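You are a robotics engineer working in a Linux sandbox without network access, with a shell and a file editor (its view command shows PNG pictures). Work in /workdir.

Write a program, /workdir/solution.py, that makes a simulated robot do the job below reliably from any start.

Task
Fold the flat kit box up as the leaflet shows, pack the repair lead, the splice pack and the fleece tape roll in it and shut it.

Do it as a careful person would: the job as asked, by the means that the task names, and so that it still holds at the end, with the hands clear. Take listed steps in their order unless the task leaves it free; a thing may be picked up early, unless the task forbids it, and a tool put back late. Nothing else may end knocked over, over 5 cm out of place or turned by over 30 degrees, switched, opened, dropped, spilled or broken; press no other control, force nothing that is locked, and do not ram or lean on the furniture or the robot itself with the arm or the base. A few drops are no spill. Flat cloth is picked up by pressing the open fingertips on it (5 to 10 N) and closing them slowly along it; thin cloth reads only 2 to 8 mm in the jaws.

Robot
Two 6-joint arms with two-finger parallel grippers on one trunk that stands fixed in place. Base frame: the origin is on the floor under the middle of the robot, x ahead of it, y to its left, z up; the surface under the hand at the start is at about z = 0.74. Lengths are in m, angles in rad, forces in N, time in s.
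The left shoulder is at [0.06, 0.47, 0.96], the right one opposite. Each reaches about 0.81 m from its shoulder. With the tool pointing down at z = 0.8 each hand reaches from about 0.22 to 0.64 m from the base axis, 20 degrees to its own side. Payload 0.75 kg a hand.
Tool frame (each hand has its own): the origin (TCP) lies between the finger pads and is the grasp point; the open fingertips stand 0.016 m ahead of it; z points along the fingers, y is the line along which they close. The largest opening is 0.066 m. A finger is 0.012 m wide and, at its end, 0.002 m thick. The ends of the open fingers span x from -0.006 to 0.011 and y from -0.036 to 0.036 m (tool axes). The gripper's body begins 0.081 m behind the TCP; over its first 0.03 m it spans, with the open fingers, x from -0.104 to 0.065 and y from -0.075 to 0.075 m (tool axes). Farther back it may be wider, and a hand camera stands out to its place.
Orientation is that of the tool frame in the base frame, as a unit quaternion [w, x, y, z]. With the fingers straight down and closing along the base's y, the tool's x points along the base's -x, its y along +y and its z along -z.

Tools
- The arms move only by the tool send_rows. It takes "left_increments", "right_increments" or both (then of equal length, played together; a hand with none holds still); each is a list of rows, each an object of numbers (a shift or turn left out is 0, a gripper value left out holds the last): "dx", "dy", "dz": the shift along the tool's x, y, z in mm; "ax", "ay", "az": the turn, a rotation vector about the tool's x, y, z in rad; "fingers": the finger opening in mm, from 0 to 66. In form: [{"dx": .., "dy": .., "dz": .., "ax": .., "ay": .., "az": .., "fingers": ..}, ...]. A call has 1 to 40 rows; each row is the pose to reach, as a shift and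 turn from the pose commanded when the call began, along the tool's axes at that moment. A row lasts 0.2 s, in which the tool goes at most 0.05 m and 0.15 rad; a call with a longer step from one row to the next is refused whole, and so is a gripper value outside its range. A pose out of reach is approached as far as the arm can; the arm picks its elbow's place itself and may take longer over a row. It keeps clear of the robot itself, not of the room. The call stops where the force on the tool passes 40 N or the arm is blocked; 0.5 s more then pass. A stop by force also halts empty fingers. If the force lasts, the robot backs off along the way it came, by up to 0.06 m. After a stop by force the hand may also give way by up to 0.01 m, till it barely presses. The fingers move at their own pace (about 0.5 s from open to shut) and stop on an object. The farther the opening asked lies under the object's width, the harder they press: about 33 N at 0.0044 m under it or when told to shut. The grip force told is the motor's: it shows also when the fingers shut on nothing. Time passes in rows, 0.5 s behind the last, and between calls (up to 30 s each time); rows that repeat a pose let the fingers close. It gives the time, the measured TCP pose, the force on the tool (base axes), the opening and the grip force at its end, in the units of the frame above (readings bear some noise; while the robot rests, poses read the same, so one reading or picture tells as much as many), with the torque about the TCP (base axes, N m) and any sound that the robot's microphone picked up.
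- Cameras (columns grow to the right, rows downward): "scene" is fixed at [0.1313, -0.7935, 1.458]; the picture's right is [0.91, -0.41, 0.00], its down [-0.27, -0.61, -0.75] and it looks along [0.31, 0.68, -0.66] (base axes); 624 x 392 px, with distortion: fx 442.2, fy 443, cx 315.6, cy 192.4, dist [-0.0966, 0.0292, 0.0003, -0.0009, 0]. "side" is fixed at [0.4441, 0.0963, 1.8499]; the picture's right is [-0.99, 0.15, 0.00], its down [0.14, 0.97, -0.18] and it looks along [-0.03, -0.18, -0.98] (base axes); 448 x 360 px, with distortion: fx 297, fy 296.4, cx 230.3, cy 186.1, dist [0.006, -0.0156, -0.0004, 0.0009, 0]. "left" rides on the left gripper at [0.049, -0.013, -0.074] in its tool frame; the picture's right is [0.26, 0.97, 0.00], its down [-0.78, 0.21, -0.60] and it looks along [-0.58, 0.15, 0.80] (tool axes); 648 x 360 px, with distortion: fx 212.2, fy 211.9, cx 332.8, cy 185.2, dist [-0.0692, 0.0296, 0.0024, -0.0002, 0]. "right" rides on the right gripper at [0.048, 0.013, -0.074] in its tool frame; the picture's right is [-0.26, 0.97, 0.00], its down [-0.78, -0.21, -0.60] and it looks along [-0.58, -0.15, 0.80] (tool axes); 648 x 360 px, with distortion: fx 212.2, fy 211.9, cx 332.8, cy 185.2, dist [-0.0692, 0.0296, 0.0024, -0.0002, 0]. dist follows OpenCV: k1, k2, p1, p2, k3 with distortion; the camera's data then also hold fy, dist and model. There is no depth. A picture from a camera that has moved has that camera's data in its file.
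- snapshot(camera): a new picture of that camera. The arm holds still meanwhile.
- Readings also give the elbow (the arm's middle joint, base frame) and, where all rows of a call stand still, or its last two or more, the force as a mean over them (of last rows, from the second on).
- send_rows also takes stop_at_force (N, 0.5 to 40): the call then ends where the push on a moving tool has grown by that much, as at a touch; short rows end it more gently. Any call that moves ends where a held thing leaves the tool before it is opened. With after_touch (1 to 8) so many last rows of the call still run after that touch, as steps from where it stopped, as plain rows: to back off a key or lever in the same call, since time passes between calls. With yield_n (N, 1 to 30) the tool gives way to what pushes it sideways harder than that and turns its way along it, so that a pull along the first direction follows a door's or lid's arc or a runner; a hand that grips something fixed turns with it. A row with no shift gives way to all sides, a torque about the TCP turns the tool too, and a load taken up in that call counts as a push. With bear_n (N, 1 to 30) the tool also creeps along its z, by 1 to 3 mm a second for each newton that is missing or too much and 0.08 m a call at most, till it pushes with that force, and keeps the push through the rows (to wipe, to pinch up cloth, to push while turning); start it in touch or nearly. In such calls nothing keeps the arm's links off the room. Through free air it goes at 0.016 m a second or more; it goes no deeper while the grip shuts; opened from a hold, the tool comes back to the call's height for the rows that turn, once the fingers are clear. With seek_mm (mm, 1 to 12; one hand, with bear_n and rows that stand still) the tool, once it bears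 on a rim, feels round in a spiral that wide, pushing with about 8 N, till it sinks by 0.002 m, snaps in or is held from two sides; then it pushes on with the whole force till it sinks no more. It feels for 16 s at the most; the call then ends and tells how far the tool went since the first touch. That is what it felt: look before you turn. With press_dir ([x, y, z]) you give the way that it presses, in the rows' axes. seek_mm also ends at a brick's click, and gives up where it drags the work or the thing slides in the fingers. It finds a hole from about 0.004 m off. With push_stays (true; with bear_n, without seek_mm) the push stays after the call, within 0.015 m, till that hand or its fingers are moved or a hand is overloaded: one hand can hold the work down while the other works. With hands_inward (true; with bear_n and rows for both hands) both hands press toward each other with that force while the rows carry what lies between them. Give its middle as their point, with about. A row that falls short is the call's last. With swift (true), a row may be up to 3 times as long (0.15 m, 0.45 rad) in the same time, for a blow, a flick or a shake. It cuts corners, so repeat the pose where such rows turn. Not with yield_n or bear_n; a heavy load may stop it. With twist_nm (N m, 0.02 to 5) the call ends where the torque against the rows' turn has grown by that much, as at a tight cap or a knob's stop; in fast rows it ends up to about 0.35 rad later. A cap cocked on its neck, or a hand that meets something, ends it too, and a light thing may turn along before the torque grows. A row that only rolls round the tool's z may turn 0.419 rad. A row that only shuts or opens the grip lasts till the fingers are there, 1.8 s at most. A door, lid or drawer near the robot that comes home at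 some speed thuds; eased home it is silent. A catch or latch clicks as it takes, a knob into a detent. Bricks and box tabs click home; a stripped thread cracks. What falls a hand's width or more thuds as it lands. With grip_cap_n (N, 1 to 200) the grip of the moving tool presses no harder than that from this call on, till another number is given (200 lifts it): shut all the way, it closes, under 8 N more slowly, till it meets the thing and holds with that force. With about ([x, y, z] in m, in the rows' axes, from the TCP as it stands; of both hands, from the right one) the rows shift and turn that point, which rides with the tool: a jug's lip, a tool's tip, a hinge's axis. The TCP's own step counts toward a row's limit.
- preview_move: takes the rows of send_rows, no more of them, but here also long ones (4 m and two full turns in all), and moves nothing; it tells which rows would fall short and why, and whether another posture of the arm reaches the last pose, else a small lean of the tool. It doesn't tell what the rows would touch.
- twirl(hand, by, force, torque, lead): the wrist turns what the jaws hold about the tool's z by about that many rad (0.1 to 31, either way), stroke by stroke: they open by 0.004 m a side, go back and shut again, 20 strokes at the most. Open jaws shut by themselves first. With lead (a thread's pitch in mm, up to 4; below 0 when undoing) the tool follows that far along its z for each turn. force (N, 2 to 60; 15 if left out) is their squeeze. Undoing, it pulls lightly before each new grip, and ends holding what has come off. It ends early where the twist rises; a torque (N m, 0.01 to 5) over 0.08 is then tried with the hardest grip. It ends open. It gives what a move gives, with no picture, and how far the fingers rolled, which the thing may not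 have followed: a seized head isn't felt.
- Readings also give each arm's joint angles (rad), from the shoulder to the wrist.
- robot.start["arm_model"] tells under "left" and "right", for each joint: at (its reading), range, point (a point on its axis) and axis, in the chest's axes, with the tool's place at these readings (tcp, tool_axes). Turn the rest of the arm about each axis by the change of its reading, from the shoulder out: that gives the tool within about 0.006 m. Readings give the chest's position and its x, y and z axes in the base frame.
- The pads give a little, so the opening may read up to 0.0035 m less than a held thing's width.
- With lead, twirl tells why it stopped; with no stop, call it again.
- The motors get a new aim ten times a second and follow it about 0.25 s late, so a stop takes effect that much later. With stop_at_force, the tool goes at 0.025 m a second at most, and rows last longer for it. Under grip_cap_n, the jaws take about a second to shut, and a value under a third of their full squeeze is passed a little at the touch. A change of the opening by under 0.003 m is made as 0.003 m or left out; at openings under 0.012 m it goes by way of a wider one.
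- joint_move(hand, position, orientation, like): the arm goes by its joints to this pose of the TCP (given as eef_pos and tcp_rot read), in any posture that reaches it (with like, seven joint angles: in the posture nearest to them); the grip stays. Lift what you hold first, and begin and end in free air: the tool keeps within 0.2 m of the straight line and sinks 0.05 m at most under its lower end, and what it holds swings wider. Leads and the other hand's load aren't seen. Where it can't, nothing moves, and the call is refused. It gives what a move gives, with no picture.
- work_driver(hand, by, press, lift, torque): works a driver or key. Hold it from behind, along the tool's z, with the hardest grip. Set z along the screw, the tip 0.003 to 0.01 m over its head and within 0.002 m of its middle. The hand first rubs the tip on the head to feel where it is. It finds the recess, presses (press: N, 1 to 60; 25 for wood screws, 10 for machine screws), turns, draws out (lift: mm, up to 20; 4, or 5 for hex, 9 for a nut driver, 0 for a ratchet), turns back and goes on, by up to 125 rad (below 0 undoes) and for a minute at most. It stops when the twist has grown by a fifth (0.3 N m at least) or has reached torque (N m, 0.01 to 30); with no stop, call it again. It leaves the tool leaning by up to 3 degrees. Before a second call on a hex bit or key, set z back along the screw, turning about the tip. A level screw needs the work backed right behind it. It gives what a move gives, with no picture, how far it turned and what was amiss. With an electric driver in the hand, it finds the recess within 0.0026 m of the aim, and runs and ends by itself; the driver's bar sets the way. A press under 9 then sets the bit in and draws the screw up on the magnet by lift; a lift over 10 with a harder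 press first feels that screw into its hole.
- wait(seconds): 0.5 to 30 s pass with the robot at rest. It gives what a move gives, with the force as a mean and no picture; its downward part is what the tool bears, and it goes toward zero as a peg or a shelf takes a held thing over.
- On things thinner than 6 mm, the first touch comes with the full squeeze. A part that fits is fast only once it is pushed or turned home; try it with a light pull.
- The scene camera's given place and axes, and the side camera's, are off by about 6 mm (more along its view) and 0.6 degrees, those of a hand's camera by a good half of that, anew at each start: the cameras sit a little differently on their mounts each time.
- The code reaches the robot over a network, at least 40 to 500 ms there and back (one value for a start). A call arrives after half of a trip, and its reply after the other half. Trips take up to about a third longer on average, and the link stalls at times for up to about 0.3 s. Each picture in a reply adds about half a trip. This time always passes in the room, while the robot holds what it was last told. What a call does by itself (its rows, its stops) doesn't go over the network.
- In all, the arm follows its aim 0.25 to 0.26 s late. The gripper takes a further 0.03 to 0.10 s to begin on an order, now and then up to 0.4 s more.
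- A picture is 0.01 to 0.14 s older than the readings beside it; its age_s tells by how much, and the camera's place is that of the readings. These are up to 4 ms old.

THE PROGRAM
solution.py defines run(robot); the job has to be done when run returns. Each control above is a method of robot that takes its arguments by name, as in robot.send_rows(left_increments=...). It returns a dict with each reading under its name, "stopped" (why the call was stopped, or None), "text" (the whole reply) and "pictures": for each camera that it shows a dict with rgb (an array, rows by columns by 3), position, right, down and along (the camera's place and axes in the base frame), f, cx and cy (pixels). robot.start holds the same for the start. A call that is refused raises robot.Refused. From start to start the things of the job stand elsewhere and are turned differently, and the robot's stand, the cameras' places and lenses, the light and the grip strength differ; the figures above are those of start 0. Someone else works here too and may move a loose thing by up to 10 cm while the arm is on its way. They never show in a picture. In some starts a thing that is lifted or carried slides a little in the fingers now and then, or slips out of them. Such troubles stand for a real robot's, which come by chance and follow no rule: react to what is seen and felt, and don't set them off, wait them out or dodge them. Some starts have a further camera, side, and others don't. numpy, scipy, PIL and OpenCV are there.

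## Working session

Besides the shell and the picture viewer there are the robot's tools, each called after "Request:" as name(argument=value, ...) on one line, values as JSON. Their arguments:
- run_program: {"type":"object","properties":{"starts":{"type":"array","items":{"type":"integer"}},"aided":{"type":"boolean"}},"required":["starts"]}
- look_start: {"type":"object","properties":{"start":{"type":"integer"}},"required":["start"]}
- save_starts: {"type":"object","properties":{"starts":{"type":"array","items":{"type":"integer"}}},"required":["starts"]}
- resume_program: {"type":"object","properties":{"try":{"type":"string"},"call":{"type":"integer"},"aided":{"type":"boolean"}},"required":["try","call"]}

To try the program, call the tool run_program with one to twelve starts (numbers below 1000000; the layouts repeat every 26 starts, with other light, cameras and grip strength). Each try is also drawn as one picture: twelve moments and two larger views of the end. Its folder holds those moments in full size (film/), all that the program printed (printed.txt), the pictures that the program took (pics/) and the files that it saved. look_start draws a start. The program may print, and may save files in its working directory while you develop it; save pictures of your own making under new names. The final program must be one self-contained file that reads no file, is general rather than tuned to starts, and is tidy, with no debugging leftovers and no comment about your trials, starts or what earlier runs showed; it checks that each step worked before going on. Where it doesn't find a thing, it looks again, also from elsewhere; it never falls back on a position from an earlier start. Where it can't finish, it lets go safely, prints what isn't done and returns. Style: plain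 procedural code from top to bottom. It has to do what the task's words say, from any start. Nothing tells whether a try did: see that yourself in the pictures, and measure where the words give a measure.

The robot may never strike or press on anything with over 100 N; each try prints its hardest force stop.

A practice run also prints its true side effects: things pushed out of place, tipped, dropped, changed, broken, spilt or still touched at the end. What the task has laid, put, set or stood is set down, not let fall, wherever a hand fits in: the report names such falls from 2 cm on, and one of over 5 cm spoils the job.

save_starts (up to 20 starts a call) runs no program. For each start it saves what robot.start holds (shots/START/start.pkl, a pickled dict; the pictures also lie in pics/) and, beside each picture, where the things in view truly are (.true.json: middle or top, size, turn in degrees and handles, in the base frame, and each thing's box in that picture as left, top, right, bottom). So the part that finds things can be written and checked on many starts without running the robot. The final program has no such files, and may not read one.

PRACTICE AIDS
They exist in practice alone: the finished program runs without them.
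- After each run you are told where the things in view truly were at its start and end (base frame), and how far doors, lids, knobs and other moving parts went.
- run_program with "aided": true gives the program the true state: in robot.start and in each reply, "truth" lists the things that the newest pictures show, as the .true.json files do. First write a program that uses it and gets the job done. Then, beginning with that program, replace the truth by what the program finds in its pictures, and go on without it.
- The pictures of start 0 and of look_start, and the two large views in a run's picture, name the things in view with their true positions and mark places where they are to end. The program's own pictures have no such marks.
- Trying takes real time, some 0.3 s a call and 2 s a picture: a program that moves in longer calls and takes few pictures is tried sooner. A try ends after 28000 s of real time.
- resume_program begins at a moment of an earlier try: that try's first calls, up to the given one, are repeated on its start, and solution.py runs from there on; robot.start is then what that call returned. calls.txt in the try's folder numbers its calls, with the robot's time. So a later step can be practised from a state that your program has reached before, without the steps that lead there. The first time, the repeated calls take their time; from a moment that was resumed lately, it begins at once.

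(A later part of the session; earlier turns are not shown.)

```bash
cd /workdir; cat src/fold.py src/dev.py src/e10.py; cat sheet.py an_f.py an_t.py
```

```text
def felt(h):
    return np.array(W['now'][h + '_wrist_force']), np.array(W['now'][h + '_moment']), W['now'][h + '_grasp_force']


def opening(h):
    return W['now'][h + '_grip_width'] * 1e3


def pause(seconds):
    W['now'] = W['robot'].wait(seconds=seconds)
    note_wait()


def end_of(h):
    """-1 for the hand at the box's front, +1 for the hand at its lid."""
    return -1 if h == W['front'] else 1


def rise(hands, height=90):
    routes = {h: [(W['aim'][h][0] + UP * max(0, height - local(W['aim'][h][0])[2]) / 1e3, None, None)] for h in hands}
    return follow(routes, 0.04, push={h: np.zeros(3) for h in hands})


def travel(goals, height=110):
    """Lifts the hands, carries them across and lowers them to their goals."""
    routes = {}
    for h, (p, R, fingers) in goals.items():
        here = W['aim'][h][0]
        routes[h] = [(here + UP * max(0, TABLE + height / 1e3 - here[2]), None, None),
                     (p + UP * max(0, TABLE + height / 1e3 - p[2]), R, fingers), (p, R, fingers)]
    return follow(routes, 0.045, 0.14, push={h: np.zeros(3) for h in goals})


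def lookout(h):
    s = end_of(h)
    return at(0, s * 150, 150), tool(0, -s * 15, s * 90), 66


def parking(h):
    s = end_of(h)
    return at(-20, s * 290, 150), tool(0, 0, s * 90), 66


def look(hands, ranges={}):
    """Refits the box to new pictures; ranges gives the creases that have moved and the angles between which they lie."""
    pics = [snap(h) for h in hands]
    fit_box(pics, ranges, (20, 12, 7))
    for name, (low, high) in ranges.items():
        find_fold(pics, name, low, high)
    quality = fit_box(pics, ranges, (6, 4, 3))
    note_fit(quality, ranges)
    return quality


def survey(ranges={}):
    travel({h: lookout(h) for h in HANDS})
    return look(HANDS, ranges)


def slide_box(x, y, front_rows=(-170, -20), lid_rows=(190, 330)):
    start = W['box'].copy()
    goal = vec(x, y, np.round(start[2] / np.pi) * np.pi)
    spots = {}
    for h in HANDS:
        rows = np.linspace(*(front_rows if h == W['front'] else lid_rows), 8)
        grid = np.array([(x, y, 3) for x in np.arange(-70, 71, 20) for y in rows]) / 1e3
        off = [np.linalg.norm((placed(box, grid)[:, :2] - [0.38, -0.2 * SIGN[h]]) * [2, 1], axis=1) for box in (start, goal)]
        spots[h] = grid[np.max(off, 0).argmin()]
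    poses = {h: [(placed(box, spots[h]), rz(box[2] - start[2]) @ tool(0, 0, 90 * end_of(h)), 20)
                 for box in np.linspace(start, goal, 8)] for h in HANDS}
    travel({h: (poses[h][0][0] + UP * 0.006, *poses[h][0][1:]) for h in HANDS})
    settle(HANDS, 0.003)
    follow({h: poses[h][:1] for h in HANDS}, push={h: -UP * 9 for h in HANDS})
    follow({h: poses[h][1:] for h in HANDS}, step=0.015)
    rise(HANDS)
    W['box'] = goal


def jaws(crease, tilt, width, inset=1.5):
    """The pose with one fingertip on the card just behind a crease, and the other toward its flap, raised by tilt degrees."""
    out, upright = way(*crease['out'], 0), tool(*crease['tool'])
    R = rv(np.cross(out, UP) * np.radians(tilt)) @ upright
    return by_finger(at(*crease['place'], 3 + 5 * abs(upright[2, 0])) - out * inset / 1e3, R, -out, width)


def above(pose, mm):
    return (pose[0] + UP * mm / 1e3, *pose[1:])


def open_out(h, crease, tilt):
    wide = crease['length'] + 9
    follow({h: [jaws(crease, tilt * 0.7, (opening(h) + wide) / 2), jaws(crease, tilt * 0.4, wide), jaws(crease, -1, wide)]})


def prise(h, crease, tilt=36):
    """Clamps a flat flap between its edge and a fingertip that bears on the card behind its crease, and rocks it up."""
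    inset = 6
    span = crease['length'] + inset
    move(h, *above(jaws(crease, -3, 66, inset), 8), within=0.002)
    move(h, *above(jaws(crease, -3, 66, inset), 0.5), within=0.0015, step=0.005)
    follow({h: [above(jaws(crease, -3, w, inset), 0.5) for w in np.linspace(66, span - 0.5, 4)]})
    bear(h, -UP * 20)
    route = [jaws(crease, t, span - 2, inset - 1) for t in (-3, -3, -3, -2.5, -2, -1.5, -1)]
    route += [jaws(crease, t, span - 4 - t / 12, inset - 3) for t in np.linspace(2, tilt, 8)]
    done = follow({h: [(p, R, span - 16) for p, R, _ in route]}, grip_cap_n=18)
    held = done and opening(h) > span - 14
    note('prise', h)
    open_out(h, crease, tilt)
    return held


def squeeze(h, crease, cap):
    while opening(h) > 5:
        width = max(opening(h) - 6, 0)
        if not follow({h: [(*jaws(crease, -2, width + 1)[:2], width)] * 2}, grip_cap_n=cap) or opening(h) > width + 2:
            break
    return opening(h)


def rock(h, crease, cap, tilt=48):
    """With a fingertip in the crease, closes on the raised flap and bends it further. Gives the opening that held it."""
    bear(h, -UP * 15)
    width = squeeze(h, crease, cap)
    done = follow({h: [(*jaws(crease, t, width)[:2], max(0, width - 12)) for t in (-2, -2, *np.linspace(-2, tilt, 10))]})
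    held = opening(h) if done and opening(h) > max(1, width - 10) else 0
    if 0 < held < 6:
        pause(25)
    note('rock %.1f' % width, h)
    open_out(h, crease, tilt)
    return held


def crease_up(h, name, crease):
    """Bends a flap that lies on the bench far over, so that it springs back to nearly upright."""
    for attempt in range(6):
        travel({h: above(jaws(crease, -3, 66), 80)}, 80)
        look([h], {name: (0, 90)} if attempt else {})
        if prise(h, crease):
            for cap in (20, 30, 30, 30, 30, 30):
                if rock(h, crease, cap) < 6:
                    break
        rise([h], 110)
        W['fold'][name] = 60
        look([h], {name: (0, 90)})
        if W['fold'][name] > 68:
            return True
    return False


CREASES = {'near side': dict(place=(-101.5, -50), out=(-1, 0), length=48.4, tool=(0, 0, -90)),
           'far side': dict(place=(101.5, -82), out=(1, 0), length=48.4, tool=(0, 8, -90)),
           'near wing': dict(place=(-97, 270), out=(-1, 0), length=40.3, tool=(0, 0, 90)),
           'far wing': dict(place=(97, 295), out=(1, 0), length=40.3, tool=(0, 0, 90)),
           'flap': dict(place=(0, 342.7), out=(0, 1), length=42, tool=(0, 0, 180)),
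           'inner': dict(place=(0, -149.5), out=(0, -1), length=52.2, tool=(0, 0, 180))}
SHORT={'inner wall':'in','wall top':'top','front wall':'fw','back wall':'bw','lid':'lid','lid flap':'flap'}
def slim(r):
    return {k: v for k, v in r.items() if k not in ('pictures', 'arm_model')}
def note_move(r, options):
    W['calls']=W.get('calls',0)+1
    LOG.append(('move', dict(W['cmd']), slim(r), options, W['calls']))
    extra = [l for l in r['text'].split('\n') if not l.startswith(('left_', 'right_', 'clock', 'chest', 'left joints', 'right joints','stops so far'))]
    if (extra or r['stopped']) and 'left the tool' not in r['text']: print('  call', W['calls'], ' '.join(extra).replace('(the readings are from after the stop)','').replace('; the commanded pose is now the measured one','').replace('the force on the tool passed its limit','force')[:200])
def note_snap(name, r):
    W['calls']=W.get('calls',0)+1
    if 'truth' in r: W.setdefault('truth',{}).update({t['name'].replace('flat kit box ', ''): dict(t,call=W['calls']) for t in r['truth']})
    LOG.append(('snap', name, r['pictures'][name], slim(W['now']), r.get('truth'), W['calls'], W.get('tag'), state()))
def state():
    return pickle.loads(pickle.dumps({k:v for k,v in W.items() if k not in ('robot','now','pics')}))
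def angles(fresh=0):
    T=W.get('truth',{}); out=[]
    for n,t in T.items():
        if 'now' in t and t['call']>=fresh and abs(t['now'])>0.9:
            w=n.split(); k=SHORT.get(n) or ('N' if (w[0]=='right')==(W['far']<0) else 'F')+''.join(x[0] for x in w[1:])
            out.append('%s=%.0f'%(k,t['now']))
    b=T.get('flat kit box')
    return ' '.join(sorted(out))+(' |%d %d %d %d t%d'%(*(np.array(b['centre'])*1e3).round(),b['yaw'],b['tilt']) if b else '')
def show(tag,*hands,cams=('side',)):
    W['tag']=tag; c=W['calls']+1
    for n in cams: snap(n)
    print(tag,'#%d'%W['calls'],*['%s%s%s w%.0f'%(h[0],local(tip(h)[0]).round(0),(way(1,0,0)@np.array(W['now'][h+'_wrist_force']),way(0,1,0)@np.array(W['now'][h+'_wrist_force']),W['now'][h+'_wrist_force'][2])*np.ones(3)//1,W['now'][h+'_grip_width']*1e3) for h in hands],angles(c))
def save():
    pickle.dump(LOG, open('log.pkl', 'wb'))
def run(robot):
    try:
        begin(robot); W['calls']=0; LOG.append(('start',robot.start)); main()
    finally: save()
def start_up():
    robot=W['robot']
    pics=[prepare(p,n,robot.start) for n,p in robot.start['pictures'].items()]
    W['box']=find_blank(pics); calibrate(pics,(30,25,20,12,8,5,4,3,3))
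    W['aim']={h:(*tip(h),66) for h in HANDS}
    for x,y,z,yaw,lx,ly in [(0.36,0.2,0.92,1.5,0,0),(0.46,0.16,0.88,2.2,0.2,0.3),(0.36,0.16,0.86,0.6,-0.3,0.1),(0.40,0.2,0.90,1.5,0.5,0.3),(0.40,0.16,0.85,1.5,-0.5,0.0)]:
        follow({h:[(vec(x,-SIGN[h]*y,z),rz(SIGN[h]*yaw)@ry(-ly)@rx(SIGN[h]*lx)@np.diag([-1.,1,-1]),66)] for h in HANDS},0.04,0.13)
        for h in HANDS: learn_lag(h)
        pics+=[snap(h) for h in HANDS]
    calibrate(pics,(20,12,8,5,4,3,3,3)); W['aim']={h:(*tip(h),66) for h in HANDS}
    print('box',W['box']*1e3)
    W['front'],W['back']=take_sides()
    return take_sides()
def retrack(h,reaches=(14,8,4,3)):
    pic=snap(h); pts,nr=outline_samples()
    for reach in reaches:
        y=W['box']; ok,tg,n=edge_targets(pic,camera(pic),placed(y,pts),nr@rz(y[2]).T,reach); cc,RR=camera(pic)
        r,J=linearise(lambda y:((project(pic,(placed(y,pts[ok])-cc)@RR)-tg[ok])*n[ok]).sum(1),y); w=1/(1+r**2)
        W['box']=y-np.linalg.solve(J.T@(J*w[:,None])+np.diag([1e3,1e3,1e2]),J.T@(w*r))
def peek(h, only=None):
    c=W['calls']+1; W['tag']=''; snap(h)
    s=angles(c).split(' |')[0].split()
    return ' '.join(x for x in s if x.split('=')[0] in W.get('watch',[x.split('=')[0]]))
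TN={'inner':'inner wall','top':'wall top','front':'front wall','back':'back wall','lid':'lid','flap':'lid flap'}
def tname(n):
    if n in TN: return TN[n]
    w=n.split(); return ('right ' if (w[0]=='near')==(W['far']<0) else 'left ')+' '.join(w[1:]).replace('wing','lid wing')
def true_fold(n):
    t=W.get('truth',{}).get(tname(n)); return '%.0f%s'%(t['now'],'' if t['call']>W['calls']-3 else '?') if t else '-'
def note_wait(): W['calls']+=1
def note(tag,h): print('  %s #%d w%.1f g%.0f F%.0f'%(tag,W['calls'],opening(h),felt(h)[2],np.linalg.norm(felt(h)[0])))
def note_fit(q,names):
    b=W.get('truth',{}).get('flat kit box')
    print('fit #%d q%.2f'%(W['calls'],q),'%.0f %.0f %.1f'%(*W['box'][:2]*1e3,np.degrees(W['box'][2])),'d%.0f %.0f %.1f'%(*(W['box'][:2]-b['centre'][:2])*1e3,(np.degrees(W['box'][2])-b['yaw']+180)%360-180) if b else '',*['%s %.0f/%s'%(''.join(x[:2] for x in n.split()),W['fold'][n],true_fold(n)) for n in names])
    LOG.append(('state',W['calls'],state()))
def resume(run, call):
    for e in pickle.load(open('/workdir/runs/%s/log.pkl'%run,'rb')):
        if e[0]=='snap' and e[5]==call: W.update(e[7]); W['now']=e[3]
        if e[0]=='state' and e[1]==call: W.update(e[2])
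    assert W['calls']==call
    return W['front'],W['back']
def main():
    F,L=resume('021_start0',23)
    look(HANDS); slide_box(0.41,0.06); survey()
    travel({L:parking(L)})
    for n in ('near side','far side'): print(n,crease_up(F,n,CREASES[n]))
    survey({'near side':(50,90),'far side':(50,90)})
    travel({F:parking(F)})
    for n in ('near wing','far wing','flap'): print(n,crease_up(L,n,CREASES[n]))
    survey({n:(50,90) for n in ('near wing','far wing','flap')})
    show('end',cams=('side','scene'))
import sys,pickle,cv2,numpy as np
# usage: sheet.py run [camera filter] [first call] [last call] -> v/a.jpg
L=pickle.load(open(sys.argv[1]+'/log.pkl','rb'))
cams=sys.argv[2].split(',') if len(sys.argv)>2 else None
calls=[int(x) for x in sys.argv[3].split(',')] if len(sys.argv)>3 and ',' in sys.argv[3] else None
lo,hi=(int(x) for x in sys.argv[3].split('-')) if len(sys.argv)>3 and '-' in sys.argv[3] else (0,9999)
cols=int(sys.argv[4]) if len(sys.argv)>4 else 2
ims=[]
for e in L:
    if e[0]=='snap' and (not cams or cams==['all'] or e[1] in cams) and lo<=e[5]<=hi and (not calls or e[5] in calls):
        im=np.ascontiguousarray(e[2]['rgb'][...,::-1]); c=np.zeros((392,648,3),np.uint8); c[:im.shape[0],:im.shape[1]]=im
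        cv2.putText(c,'%d %s %s'%(e[5],e[1],e[6]),(4,385),0,0.6,(0,255,255),2); ims.append(c)
while len(ims)%cols: ims.append(ims[0]*0)
S=np.vstack([np.hstack(ims[i:i+cols]) for i in range(0,len(ims),cols)])
if S.shape[1]>1500: S=cv2.resize(S,None,fx=1500/S.shape[1],fy=1500/S.shape[1],interpolation=cv2.INTER_AREA)
cv2.imwrite('v/a.jpg',S); print(S.shape)
import sys
for f in ('geo','cal','mot'): exec(open('src/%s.py'%f).read())
np.set_printoptions(precision=1)
L=pickle.load(open(sys.argv[1]+'/log.pkl','rb')); h=sys.argv[2]; lo,hi=map(int,sys.argv[3].split('-'))
for e in L:
    if e[0]=='snap' and e[5]>=lo: W.update(e[7]); break
for e in L:
    if e[0]=='move' and lo<=e[4]<=hi:
        cmd,r=e[1],e[2]; W['now']=r
        q=read_joints(h,r); qc=ik(h,*cmd[h]); p,R=tip(h); w=r[h+'_grip_width']
        loc=lambda v: local(p+v/1e3)-local(p)
        print(e[4],'f',local(p+R[:,1]*w/2),local(p-R[:,1]*w/2),'tilt %.1f'%np.degrees(np.arcsin(R[2,1])),'dq',((q-qc)*1e3).round(0),'F',loc(np.array(r[h+'_wrist_force'])).round(0),'M',(loc(np.array(r[h+'_moment']))*10).round(0),'w%.1f g%.0f'%(w*1e3,r[h+'_grasp_force']),'STOP'*bool(r['stopped']))
import sys
for f in ('geo','cal','mot','trk'): exec(open('src/%s.py'%f).read())
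TN={'inner':'inner wall','top':'wall top','front':'front wall','back':'back wall','lid':'lid','flap':'lid flap'}
def tname(n):
    if n in TN: return TN[n]
    w=n.split(); return ('right ' if (w[0]=='near')==(W['far']<0) else 'left ')+' '.join(w[1:]).replace('wing','lid wing')
def overlay(pic,txt=''):
    im=cv2.resize(pic['rgb'][...,::-1],None,fx=1,fy=1).copy()
    p,o,uv,n,oc=visible_edges(pic,box_state())
    for u,c in zip(uv,oc): cv2.circle(im,tuple((u*8).round().astype(int)),8,(0,0,255) if c else (0,255,0),-1,cv2.LINE_AA,3)
    c=np.zeros((392,648,3),np.uint8); c[:im.shape[0],:im.shape[1]]=im; cv2.putText(c,txt,(4,385),0,0.55,(0,255,255),1); return c
def sheet(ims,cols=2):
    while len(ims)%cols: ims.append(ims[0]*0)
    cv2.imwrite('v/a.jpg',np.vstack([np.hstack(ims[i:i+cols]) for i in range(0,len(ims),cols)]))
if __name__=='__main__':
    L=pickle.load(open(sys.argv[1]+'/log.pkl','rb')); calls=[int(x) for x in sys.argv[2].split(',')]; names=sys.argv[3].split(',')
    T={}; ims=[]
    for e in L:
        if e[0]!='snap': continue
        T.update({t['name'].replace('flat kit box ',''):t for t in e[4] or []})
        if e[5] not in calls: continue
        W.update(e[7]); W['fold']={n:T.get(tname(n),{}).get('now',0) for n in NAMES[1:]}; true=dict(W['fold'])
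        pic=prepare(e[2],e[1],e[3]); t0=time.time()
        for n in names: W['fold'][n]+=15
        fit_box([pic],names,(20,12,6))
        sc=[find_fold([pic],n,0,100) for n in names]; g=fit_box([pic],names,(6,4,3))
        b=T['flat kit box']
        print(e[5],'%.2f'%g,np.round(sc,1),' '.join('%s %.0f/%.0f'%(n,W['fold'][n],true[n]) for n in names),(W['box'][:2]-b['centre'][:2])*1e3,'%.1f/%d'%(np.degrees(W['box'][2]),b['yaw']),'%.1fs'%(time.time()-t0))
        ims.append(overlay(pic,str(e[5])))
    sheet(ims[-4:])
```

```bash
cd /workdir; cat runs/028_start0/printed.txt; ls runs/028_start0 runs/028_start0/film; ls start0 start0/pics; cat start0/pics/000_side.true.json 2>/dev/null | head -c 3000
```

```text
fit #25 q0.39 413 -2 181.0 d8 4 -0.0
fit #32 q0.65 414 51 180.4 d9 3 0.4
fit #35 q0.75 413 52 180.2 d8 4 0.2
  prise #43 w36.3 g0 F28
fit #46 q0.76 413 49 180.2 d8 1 0.2 nesi 6/7
fit #48 q0.75 413 51 180.3 d8 3 0.3 nesi 6/7
  prise #54 w44.6 g16 F35
  rock 42.8 #60 w36.6 g14 F37
  rock 1.9 #75 w1.9 g32 F19
fit #78 q0.84 411 48 181.4 d7 3 0.4 nesi 81/79
near side True
fit #80 q0.68 412 48 181.2 d8 3 0.2
  prise #88 w36.9 g0 F17
fit #91 q0.62 406 48 183.2 d10 3 0.2 fasi 18/5
fit #93 q0.67 405 48 183.3 d9 3 0.3 fasi 6/5
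  prise #102 w42.5 g14 F16
  rock 6.5 #114 w0.0 g25 F6
fit #117 q0.62 402 48 184.1 d9 2 0.1 fasi 16/18
fit #119 q0.63 402 48 184.1 d9 2 0.1 fasi 17/18
  prise #132 w38.4 g0 F19
fit #135 q0.63 402 46 183.3 d9 1 0.3 fasi 19/20
fit #137 q0.63 401 47 183.5 d8 2 0.5 fasi 19/20
  prise #150 w38.7 g0 F18
fit #153 q0.64 399 42 183.3 d9 0 0.3 fasi 17/19
fit #155 q0.63 399 44 183.4 d9 2 0.4 fasi 18/19
  prise #168 w38.7 g0 F19
fit #171 q0.63 398 42 183.0 d9 2 -0.0 fasi 18/20
fit #173 q0.64 397 42 183.0 d8 2 -0.0 fasi 19/20
  prise #186 w38.7 g0 F19
fit #189 q0.64 395 40 183.0 d9 2 0.0 fasi 19/20
far side False
fit #192 q0.62 395 41 183.1 d9 3 0.1 nesi 79/78 fasi 36/20?
fit #195 q0.71 395 40 183.2 d9 2 0.2
  prise #204 w36.9 g16 F33
  call 205 stopped in row 2 (right hand): force at 43 N 
  rock 36.6 #209 w35.3 g18 F32
  rock 32.5 #215 w22.0 g12 F33
fit #218 q0.57 396 41 183.2 d8 3 0.2 newi 48/46
fit #220 q0.70 396 41 183.2 d8 3 0.2 newi 47/46
  prise #227 w29.1 g0 F24
fit #230 q0.60 392 38 182.3 d9 3 0.3 newi 49/47
fit #232 q0.70 392 37 182.4 d9 2 0.4 newi 48/47
  prise #238 w29.8 g0 F26
fit #241 q0.58 389 37 182.1 d8 3 0.1 newi 49/47
fit #243 q0.68 389 36 182.3 d8 2 0.3 newi 48/47
  prise #249 w29.8 g0 F25
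fit #252 q0.59 386 34 181.6 d9 3 -0.4 newi 49/47
fit #254 q0.66 385 32 181.8 d8 1 -0.2 newi 48/47
  prise #261 w29.5 g0 F24
fit #264 q0.58 381 32 181.2 d8 3 0.2 newi 50/47
fit #266 q0.63 382 32 181.4 d9 3 0.4 newi 49/47
  prise #273 w29.1 g0 F25
fit #276 q0.52 379 31 180.7 d9 2 -0.3 newi 49/47
near wing False
fit #278 q0.45 382 33 180.3 d12 4 -0.7
  prise #291 w29.1 g0 F11
fit #294 q0.42 380 31 179.4 d14 1 0.4 fawi 39/0
fit #296 q0.44 382 32 178.9 d16 2 -0.1 fawi 35/0
  prise #306 w29.5 g0 F12
fit #309 q0.43 378 29 178.4 d15 1 0.4 fawi 38/0
fit #311 q0.46 377 29 178.2 d14 1 0.2 fawi 36/0
  prise #317 w30.1 g0 F12
fit #320 q0.42 376 27 177.7 d15 0 0.7 fawi 39/2
fit #322 q0.45 375 28 177.5 d14 1 0.5 fawi 35/2
  prise #330 w36.3 g17 F17
  rock 35.0 #336 w28.8 g20 F32
  rock 25.1 #345 w16.1 g19 F33
  rock 1.9 #358 w1.9 g26 F21
fit #361 q0.52 379 19 176.8 d15 0 0.8 fawi 88/78
far wing True
fit #363 q0.50 376 22 176.5 d12 3 0.5
  prise #370 w36.9 g16 F32
  call 371 stopped in row 2 (right hand): force at 42 N 
  call 376 stopped in row 12 (right hand): force at 40 N 
  rock 33.8 #376 w42.2 g0 F10
fit #379 q0.47 370 25 176.5 d6 -1 0.5 fl 40/27
fit #381 q0.48 376 28 176.3 d12 2 0.3 fl 27/27
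  prise #390 w36.0 g12 F31
  rock 31.6 #397 w24.8 g13 F33
  rock 5.3 #409 w1.9 g33 F22
fit #412 q0.36 377 29 175.8 d15 3 -0.2 fl 76/79
flap True
fit #415 q0.60 371 27 176.0 d9 1 -0.0 newi 46/46 fawi 78/78 fl 52/79?
end #417 Flw=78 Nlw=46 |362 26 741 176 t0
runs/028_start0:
calls.txt
film
film.png
log.pkl
pics
printed.txt
solution.py

runs/028_start0/film:
00_32s.png
01_54s.png
02_83s.png
03_114s.png
04_167s.png
05_209s.png
06_259s.png
07_320s.png
08_397s.png
09_520s.png
10_648s.png
11_739s.png
start0:
pics

start0/pics:
000_left.json
000_left.png
000_right.json
000_right.png
000_scene.json
000_scene.png
000_side.json
000_side.png
```

View /workdir/start0/pics/000_scene.png

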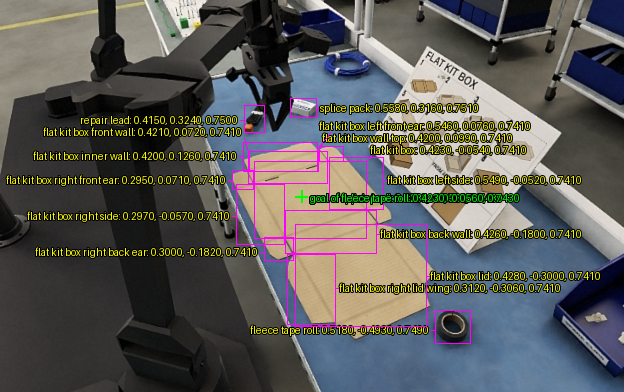

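View /workdir/runs/028_start0/film.png

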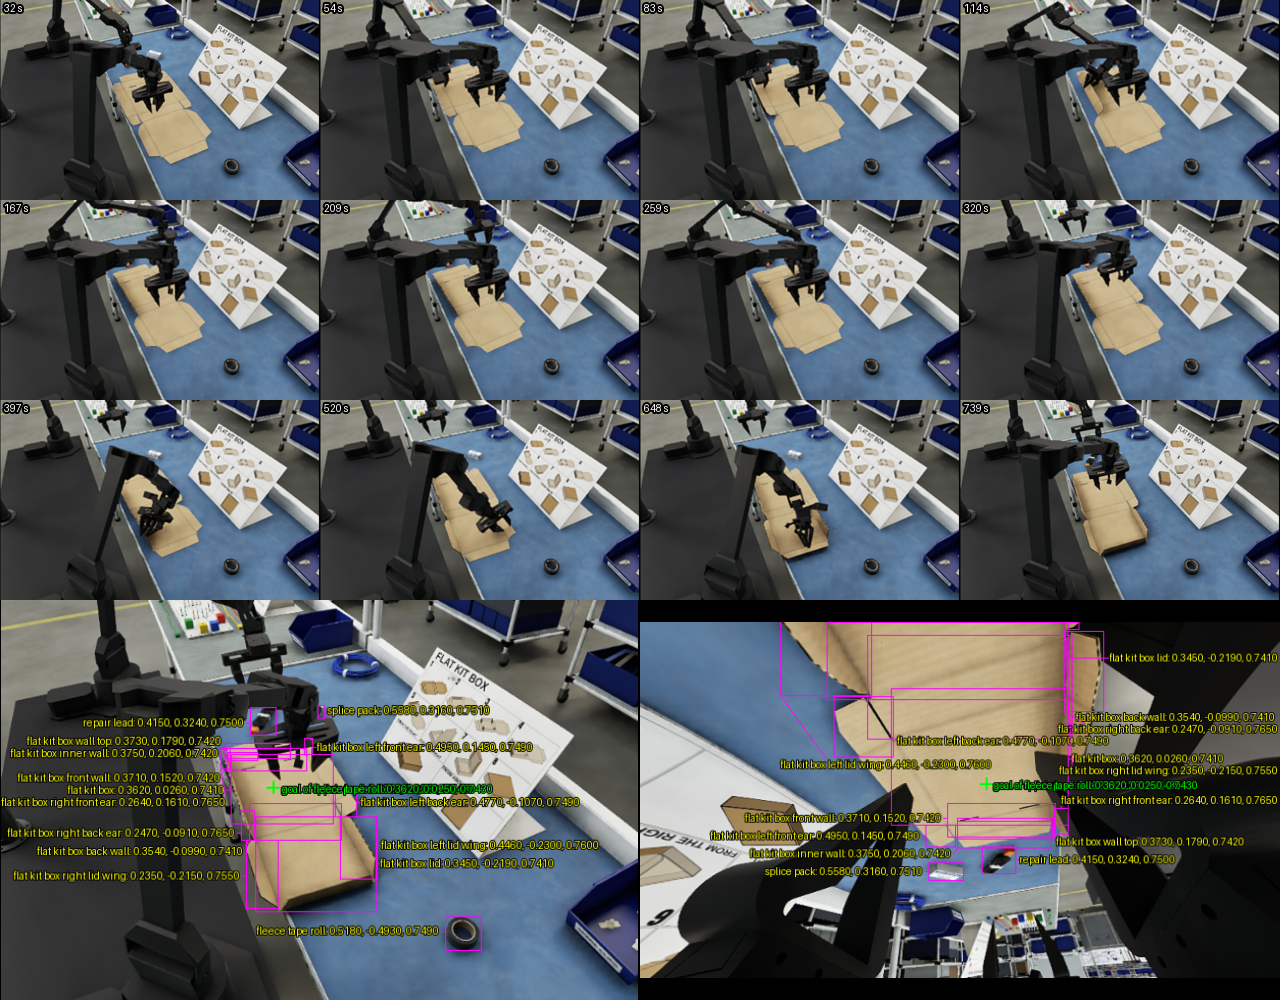

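```bash
cd /workdir; python3 an_f.py runs/028_start0 left 79-118; python3 - <<'E'
import pickle
L=pickle.load(open('runs/028_start0/log.pkl','rb'))
for e in L:
    if e[0]=='snap' and e[4]:
        last=e[4]
for t in last: print(t)
E
```

```text
79 f [163.6 -79.5  76.8] [ 98.9 -80.3  80.8] tilt -3.5 dq [-1. -8.  9.  7. -5. -8.] F [-27. -15.  -0.] M [-1.  3.  1.] w64.8 g0 
81 f [160.  -77.8   5.9] [ 95.3 -78.1   9.9] tilt -3.5 dq [ -2.  -5. -16.   4.   9.   5.] F [7. 4. 5.] M [ 2. -2. -1.] w64.8 g0 
82 f [159.  -78.5   3.2] [ 94.3 -78.8   7.3] tilt -3.6 dq [  3.  35. -11.   8.   3.  -4.] F [24. 16. -6.] M [ 1. -1. -1.] w64.8 g0 
83 f [162.4 -79.6   7.8] [ 97.7 -80.1  11.4] tilt -3.2 dq [  3.  42. -10.  11.   9.  -6.] F [-7. -3. -6.] M [-2.  2.  1.] w64.8 g0 
84 f [162.1 -81.2   1.1] [ 97.4 -81.6   4.7] tilt -3.2 dq [  2.  -5. -10.  11.   8.  -2.] F [2. 1. 5.] M [ 2. -3. -0.] w64.8 g0 
85 f [151.6 -80.    1.3] [ 97.5 -80.4   4.1] tilt -2.9 dq [ -4.  45. -22.   5.  12.  -4.] F [27. 17. -7.] M [ 2. -2. -1.] w54.2 g0 
86 f [151.3 -80.6   1.2] [ 97.2 -80.9   3.7] tilt -2.7 dq [ -4. -51. -27.  16.   0.  -3.] F [17. 10. 23.] M [ 3. -4. -0.] w54.2 g0 
87 f [131.2 -83.   25.5] [100.2 -83.1   4.3] tilt 34.4 dq [ -9.  -5. -35.  79.   4. -82.] F [-2. -0.  2.] M [ 2. -2.  1.] w37.5 g0 STOP
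88 f [130.5 -83.5  26.6] [100.5 -83.8   5.1] tilt 35.7 dq [ -4.  -9. -18.  -8.  -3.  -0.] F [14. 10.  3.] M [ 0. -0.  1.] w36.9 g0 
89 f [154.6 -82.7   2.1] [ 96.  -83.5   3.8] tilt -1.7 dq [  3. -61.  -3.  14.   7.  -6.] F [-23. -14.  26.] M [ 2. -4. -2.] w58.6 g3 
90 f [159.8 -85.4 107. ] [102.1 -85.2 107.9] tilt -0.9 dq [-2. 32. 16.  7. -8. -4.] F [-4. -3. -7.] M [-2.  2.  0.] w57.7 g0 
92 f [159.6 -88.5  82.9] [ 94.  -86.5  85.8] tilt -2.5 dq [  0. -13.  -4.   0.  -1. -10.] F [6. 4. 6.] M [ 2. -3. -1.] w65.7 g0 
94 f [152.2 -87.   10.1] [ 86.6 -85.3  13.4] tilt -2.9 dq [ -6. -15.   1.   7.   0.  -5.] F [5. 3. 4.] M [ 2. -3. -1.] w65.7 g0 
95 f [151.2 -86.9   0.5] [ 85.9 -85.1   4. ] tilt -3.1 dq [ -4. -16.   7.   8.  -2.  -8.] F [-22. -13.   6.] M [-2.  3.  1.] w65.4 g0 
96 f [150.7 -87.2   0.1] [ 85.5 -85.3   3.8] tilt -3.3 dq [ -3. -17.  -2.  13.   9.  -9.] F [-8. -6.  9.] M [ 2. -2.  0.] w65.4 g0 
97 f [150.8 -87.2   0. ] [ 85.5 -85.3   3.4] tilt -3.0 dq [  0. -18.   2.   6.  -0.  -6.] F [-6. -5.  8.] M [ 1. -0.  0.] w65.4 g0 
98 f [150.8 -86.7   0.7] [ 85.8 -84.6   4.2] tilt -3.1 dq [  6. -20.   4.   4.   2.  -1.] F [-20. -13.   9.] M [0. 4. 0.] w65.1 g0 
99 f [151.2 -87.2   0.8] [ 86.5 -85.    4.6] tilt -3.3 dq [  7. -18.  -0.   4.  10.   2.] F [-25. -14.   8.] M [-0.  5.  1.] w64.8 g0 
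100 f [145.8 -85.5   7.6] [ 92.3 -83.6   9.8] tilt -2.3 dq [ -4.  36. -14.   5.   9.  -2.] F [24. 15. -6.] M [ 2. -3. -1.] w53.6 g0 
101 f [141.5 -89.1   0.8] [ 88.3 -87.    3.4] tilt -2.8 dq [ -4. -66.  -9.  13.  -2.  -1.] F [-16. -12.  25.] M [-1.  1.  1.] w53.3 g0 
102 f [127.2 -90.4  30.9] [ 92.8 -88.2   6. ] tilt 35.8 dq [ -8.  -9. -12. -11.  -2.  20.] F [12. 10.  4.] M [ 2. -3.  4.] w42.5 g14 
103 f [146.9 -89.5   2.3] [ 88.4 -87.5   3.7] tilt -1.4 dq [  5. -70.  -2.  13.   6.  -0.] F [-21. -14.  29.] M [ 2. -5. -2.] w58.6 g3 
104 f [153.2 -84.9  25.8] [ 95.5 -83.   25.8] tilt 0.0 dq [  3. -36.  -6.  16.  16.  -3.] F [ 2.  1. -7.] M [-1.  1.  0.] w57.7 g0 
105 f [145.3 -86.8  16. ] [ 93.8 -85.   17.1] tilt -1.3 dq [  5. -84.   4.  11.   7.   0.] F [-20. -13.   3.] M [-1.  3.  1.] w51.5 g0 
106 f [143.  -83.1  28.2] [ 97.4 -81.4  28.6] tilt -0.5 dq [ -0. -40. -11.  13.  15.   0.] F [24. 15. -5.] M [ 1. -2. -0.] w45.6 g0 
107 f [137.2 -82.9  27.6] [ 97.5 -81.6  28. ] tilt -0.6 dq [ -2. -36. -15.  12.  18.  -4.] F [24. 15. -5.] M [ 2. -3. -1.] w39.7 g0 
108 f [131.1 -81.6  28.5] [ 97.6 -80.5  28.7] tilt -0.4 dq [ -0. -38. -14.  12.  15.  -5.] F [22. 15. -6.] M [ 2. -3. -1.] w33.5 g0 
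109 f [124.9 -81.2  29.1] [ 97.4 -80.2  29.3] tilt -0.4 dq [  1. -40. -12.  11.  14.  -0.] F [22. 15. -5.] M [ 1. -3. -1.] w27.6 g0 
110 f [119.6 -80.8  29.1] [ 97.9 -80.   29.2] tilt -0.4 dq [  0. -37. -17.  10.  17.  -2.] F [22. 15. -5.] M [ 1. -3. -1.] w21.7 g0 
111 f [113.6 -80.2  28.8] [ 98.1 -79.7  28.9] tilt -0.3 dq [  1. -37. -16.  10.  14.  -3.] F [22. 15. -5.] M [ 2. -3. -1.] w15.5 g0 
112 f [107.8 -80.1  29.3] [ 98.5 -79.8  29.4] tilt -0.2 dq [  1. -37. -17.   9.  15.  -4.] F [22. 14. -6.] M [ 2. -3. -1.] w9.3 g0 
113 f [102.6 -80.2  29. ] [ 96.1 -80.   29. ] tilt -0.2 dq [  1. -39. -13.   9.  12.   1.] F [22. 14. -6.] M [ 2. -3. -0.] w6.5 g0 
114 f [ 94.4 -79.5  22.4] [ 94.4 -79.5  22.4] tilt 47.3 dq [ -2. -90. -14.  41.  -2. -38.] F [4. 3. 4.] M [-2. -2. -2.] w0.0 g25 
115 f [149.5 -86.4  16.5] [ 92.3 -84.5  16.6] tilt -0.1 dq [  7. -87.  12.   9.  -1.   1.] F [-21. -13.   2.] M [0. 2. 0.] w57.3 g0 
116 f [156.4 -84.8 155.7] [ 99.2 -82.1 153.3] tilt 2.3 dq [  0. -35.  -3.  16.   8.  -1.] F [-3. -2. -9.] M [-2.  1.  0.] w57.3 g0 
118 f [160.4 -85.7 120.4] [ 94.5 -82.3 120.6] tilt -0.1 dq [  3. -80. -10.  10.  12.   3.] F [-7. -5.  2.] M [0. 1. 0.] w66.0 g0 
{'name': 'flat kit box', 'centre': [0.362, 0.026, 0.741], 'size': [0.203, 0.203, 0.003], 'yaw': 176.0, 'tilt': 0, 'foot_top_z': [0.74, 0.743]}
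{'name': 'repair lead', 'centre': [0.415, 0.324, 0.75], 'size': [0.142, 0.038, 0.02], 'yaw': -129.0, 'tilt': 0, 'foot_top_z': [0.74, 0.76]}
{'name': 'flat kit box inside', 'top': [0.362, 0.025, 0.743], 'size': [0.176, 0.166], 'yaw': 176.0}
{'name': 'splice pack', 'centre': [0.558, 0.316, 0.751], 'size': [0.08, 0.046, 0.022], 'yaw': 127.0, 'tilt': 0, 'foot_top_z': [0.74, 0.762]}
{'name': 'fleece tape roll', 'centre': [0.518, -0.493, 0.749], 'size': [0.055, 0.055, 0.019], 'yaw': 78.0, 'tilt': 0, 'foot_top_z': [0.74, 0.759]}
{'name': 'flat kit box back wall', 'centre': [0.354, -0.099, 0.741], 'moves': 'turns', 'axis': [-1.0, 0.07, 0.0], 'pivot': [0.355, -0.075, 0.741], 'now': -0.0, 'shut_open': [90.0, 0.0]}
{'name': 'flat kit box right back ear', 'centre': [0.247, -0.091, 0.765], 'handles': [[0.247, -0.112, 0.761]], 'moves': 'turns', 'axis': [-0.21, 0.01, 0.98], 'pivot': [0.249, -0.064, 0.766], 'now': 0.0, 'shut_open': [90.0, 0.0]}
{'name': 'flat kit box wall top', 'centre': [0.373, 0.179, 0.742], 'moves': 'turns', 'axis': [1.0, -0.07, 0.0], 'pivot': [0.373, 0.175, 0.742], 'now': -0.1, 'shut_open': [90.0, 0.0]}
{'name': 'flat kit box inner wall', 'centre': [0.375, 0.206, 0.742], 'handles': [[0.376, 0.221, 0.742]], 'moves': 'turns', 'axis': [1.0, -0.07, 0.0], 'pivot': [0.373, 0.182, 0.742], 'now': 0.0, 'shut_open': [90.0, 0.0]}
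{'name': 'flat kit box front wall', 'centre': [0.371, 0.152, 0.742], 'moves': 'turns', 'axis': [1.0, -0.07, 0.0], 'pivot': [0.369, 0.128, 0.741], 'now': 0.1, 'shut_open': [90.0, 0.0]}
{'name': 'flat kit box lid', 'centre': [0.345, -0.219, 0.741], 'moves': 'turns', 'axis': [-1.0, 0.07, 0.0], 'pivot': [0.352, -0.123, 0.741], 'now': 0.0, 'shut_open': [90.0, 0.0]}
{'name': 'flat kit box right front ear', 'centre': [0.264, 0.161, 0.765], 'handles': [[0.267, 0.183, 0.761]], 'moves': 'turns', 'axis': [0.21, -0.01, -0.98], 'pivot': [0.263, 0.132, 0.766], 'now': -0.9, 'shut_open': [90.0, 0.0]}
{'name': 'flat kit box left back ear', 'centre': [0.477, -0.107, 0.749], 'handles': [[0.467, -0.127, 0.746]], 'moves': 'turns', 'axis': [-0.94, 0.07, -0.33], 'pivot': [0.48, -0.08, 0.75], 'now': 0.2, 'shut_open': [90.0, 0.0]}
{'name': 'flat kit box left lid wing', 'centre': [0.446, -0.23, 0.76], 'handles': [[0.448, -0.241, 0.773]], 'moves': 'turns', 'axis': [-0.07, -1.0, 0.0], 'pivot': [0.442, -0.226, 0.741], 'now': 78.1, 'shut_open': [90.0, 0.0]}
{'name': 'flat kit box left front ear', 'centre': [0.495, 0.145, 0.749], 'handles': [[0.487, 0.168, 0.746]], 'moves': 'turns', 'axis': [0.94, -0.07, 0.33], 'pivot': [0.494, 0.116, 0.75], 'now': 0.0, 'shut_open': [90.0, 0.0]}
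{'name': 'flat kit box right lid wing', 'centre': [0.235, -0.215, 0.755], 'handles': [[0.225, -0.225, 0.765]], 'moves': 'turns', 'axis': [0.07, 1.0, 0.0], 'pivot': [0.248, -0.213, 0.741], 'now': 46.5, 'shut_open': [90.0, 0.0]}
```

```bash
cd /workdir; python3 - <<'E'
import pickle
L=pickle.load(open('runs/028_start0/log.pkl','rb'))
for e in L:
    if e[0]=='move' and e[4] in (87,102,103,104,105):
        print(e[4],e[3]); print(e[2]['text']); print([k for k in e[2]])
E
sed -n 100,108p runs/028_start0/calls.txt | cut -c1-400
```

```text
87 {'grip_cap_n': 18}
clock: 161.3
left_eef_pos: [0.5146, 0.1458, 0.7651]
left_tcp_rot: [0.235, 0.666, 0.688, 0.165]
left_wrist_force: [-1.6, 0.2, 2.1]
left_moment: [0.17, 0.16, 0.13]
left_grip_width: 0.0375
left_grasp_force: 0.0
left_joint angles: [0.726, 0.744, 0.0, 1.597, -0.819, 0.417, -0.117]
left_elbow: [0.245, 0.3059, 1.141]
right_eef_pos: [0.3852, -0.2471, 0.912]
right_tcp_rot: [0.025, 0.71, -0.703, -0.009]
right_wrist_force: [-0.9, -0.1, -1.0]
right_moment: [-0.02, -0.01, 0.0]
right_grip_width: 0.066
right_grasp_force: 0.0
right_joint angles: [0.599, 0.25, 0.0, 1.751, 0.005, 1.196, -0.986]
right_elbow: [0.169, -0.3958, 1.236]
left joints allow a turn about the tool's z of: [2.967, -3.142]
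chest position: [-0.0001, -0.0001, 0.9599]
chest axes: [[1.0, 0.0, 0.0001], [0.0, 1.0, 0.0], [-0.0001, 0.0, 1.0]]
stopped in row 15 (left hand): the held thing left the tool; the commanded pose is now the measured one
['stopped', 'text', 'clock', 'left_eef_pos', 'left_tcp_rot', 'left_wrist_force', 'left_moment', 'left_grip_width', 'left_grasp_force', 'left_joint angles', 'left_elbow', 'right_eef_pos', 'right_tcp_rot', 'right_wrist_force', 'right_moment', 'right_grip_width', 'right_grasp_force', 'right_joint angles', 'right_elbow', "left joints allow a turn about the tool's z of", 'chest position', 'chest axes', 'stopped in row 15 (left hand)', 'truth']
102 {'grip_cap_n': 18}
clock: 184.9
left_eef_pos: [0.509, 0.1519, 0.7689]
left_tcp_rot: [0.246, 0.64, 0.706, 0.177]
left_wrist_force: [12.3, -9.6, 4.2]
left_moment: [0.2, 0.35, 0.41]
left_grip_width: 0.0425
left_grasp_force: 13.7
left_joint angles: [0.74, 0.721, 0.0, 1.646, -0.96, 0.428, 0.087]
left_elbow: [0.2389, 0.306, 1.1459]
right_eef_pos: [0.3852, -0.2471, 0.9121]
right_tcp_rot: [0.025, 0.711, -0.703, -0.009]
right_wrist_force: [-0.5, 0.4, -0.2]
right_moment: [-0.03, -0.01, -0.04]
right_grip_width: 0.066
right_grasp_force: 0.1
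right_joint angles: [0.599, 0.25, 0.0, 1.751, 0.005, 1.196, -0.986]
right_elbow: [0.169, -0.3958, 1.236]
left joints allow a turn about the tool's z of: [3.142, -2.967]
chest position: [-0.0001, -0.0001, 0.9599]
chest axes: [[1.0, 0.0, 0.0001], [0.0, 1.0, 0.0001], [-0.0001, -0.0001, 1.0]]
['stopped', 'text', 'clock', 'left_eef_pos', 'left_tcp_rot', 'left_wrist_force', 'left_moment', 'left_grip_width', 'left_grasp_force', 'left_joint angles', 'left_elbow', 'right_eef_pos', 'right_tcp_rot', 'right_wrist_force', 'right_moment', 'right_grip_width', 'right_grasp_force', 'right_joint angles', 'right_elbow', "left joints allow a turn about the tool's z of", 'chest position', 'chest axes', 'truth']
103 {}
clock: 187.4
left_eef_pos: [0.5196, 0.1413, 0.76]
left_tcp_rot: [0.028, 0.674, 0.734, -0.081]
left_wrist_force: [-21.0, 13.7, 28.7]
left_moment: [0.14, 0.49, -0.16]
left_grip_width: 0.0586
left_grasp_force: 2.6
left_joint angles: [0.562, 0.988, 0.0, 0.988, 0.187, 1.145, -1.002]
left_elbow: [0.3002, 0.319, 1.0749]
right_eef_pos: [0.3852, -0.2471, 0.9121]
right_tcp_rot: [0.025, 0.711, -0.703, -0.009]
right_wrist_force: [-0.8, -0.3, -0.1]
right_moment: [0.02, 0.01, -0.02]
right_grip_width: 0.066
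right_grasp_force: 0.0
right_joint angles: [0.599, 0.25, 0.0, 1.751, 0.005, 1.196, -0.986]
right_elbow: [0.169, -0.3958, 1.236]
left joints allow a turn about the tool's z of: [1.92, -4.014]
chest position: [-0.0004, -0.0001, 0.9599]
chest axes: [[1.0, 0.0, 0.0005], [0.0, 1.0, 0.0001], [-0.0005, -0.0001, 1.0]]
['stopped', 'text', 'clock', 'left_eef_pos', 'left_tcp_rot', 'left_wrist_force', 'left_moment', 'left_grip_width', 'left_grasp_force', 'left_joint angles', 'left_elbow', 'right_eef_pos', 'right_tcp_rot', 'right_wrist_force', 'right_moment', 'right_grip_width', 'right_grasp_force', 'right_joint angles', 'right_elbow', "left joints allow a turn about the tool's z of", 'chest position', 'chest axes', 'truth']
104 {}
clock: 189.0
left_eef_pos: [0.5254, 0.137, 0.7823]
left_tcp_rot: [0.045, 0.675, 0.732, -0.081]
left_wrist_force: [2.0, -0.5, -7.1]
left_moment: [-0.13, -0.07, 0.02]
left_grip_width: 0.0577
left_grasp_force: 0.0
left_joint angles: [0.56, 0.953, 0.0, 0.979, 0.192, 1.155, -1.004]
left_elbow: [0.296, 0.3222, 1.085]
right_eef_pos: [0.3852, -0.2471, 0.9121]
right_tcp_rot: [0.025, 0.711, -0.703, -0.009]
right_wrist_force: [0.2, 0.4, -0.8]
right_moment: [0.05, -0.01, -0.03]
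right_grip_width: 0.066
right_grasp_force: 0.0
right_joint angles: [0.599, 0.25, 0.0, 1.751, 0.005, 1.196, -0.988]
right_elbow: [0.169, -0.3958, 1.236]
left joints allow a turn about the tool's z of: [1.92, -4.014]
chest position: [-0.0, -0.0001, 0.9599]
chest axes: [[1.0, 0.0, 0.0], [0.0, 1.0, 0.0], [0.0, 0.0, 1.0]]
['stopped', 'text', 'clock', 'left_eef_pos', 'left_tcp_rot', 'left_wrist_force', 'left_moment', 'left_grip_width', 'left_grasp_force', 'left_joint angles', 'left_elbow', 'right_eef_pos', 'right_tcp_rot', 'right_wrist_force', 'right_moment', 'right_grip_width', 'right_grasp_force', 'right_joint angles', 'right_elbow', "left joints allow a turn about the tool's z of", 'chest position', 'chest axes', 'truth']
105 {'grip_cap_n': 20}
clock: 190.3
left_eef_pos: [0.5212, 0.1382, 0.7742]
left_tcp_rot: [0.035, 0.674, 0.733, -0.086]
left_wrist_force: [-20.0, 12.9, 3.5]
left_moment: [-0.1, -0.33, 0.07]
left_grip_width: 0.0515
left_grasp_force: 0.1
left_joint angles: [0.56, 0.969, 0.0, 0.979, 0.197, 1.164, -1.004]
left_elbow: [0.2981, 0.321, 1.0811]
right_eef_pos: [0.3852, -0.2471, 0.9121]
right_tcp_rot: [0.025, 0.711, -0.703, -0.009]
right_wrist_force: [1.3, 0.2, 0.7]
right_moment: [0.01, 0.03, -0.01]
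right_grip_width: 0.066
right_grasp_force: 0.1
right_joint angles: [0.599, 0.25, 0.0, 1.751, 0.005, 1.196, -0.988]
right_elbow: [0.169, -0.3958, 1.236]
left joints allow a turn about the tool's z of: [1.92, -4.014]
chest position: [-0.0, -0.0001, 0.9599]
chest axes: [[1.0, 0.0, 0.0], [0.0, 1.0, 0.0], [0.0, 0.0, 1.0]]
['stopped', 'text', 'clock', 'left_eef_pos', 'left_tcp_rot', 'left_wrist_force', 'left_moment', 'left_grip_width', 'left_grasp_force', 'left_joint angles', 'left_elbow', 'right_eef_pos', 'right_tcp_rot', 'right_wrist_force', 'right_moment', 'right_grip_width', 'right_grasp_force', 'right_joint angles', 'right_elbow', "left joints allow a turn about the tool's z of", 'chest position', 'chest axes', 'truth']
100 179.2 s send_rows
101 180.5 s send_rows
102 184.9 s send_rows
103 187.4 s send_rows
104 189.0 s send_rows
105 190.3 s send_rows
106 191.6 s send_rows
107 192.9 s send_rows
108 194.2 s send_rows
```

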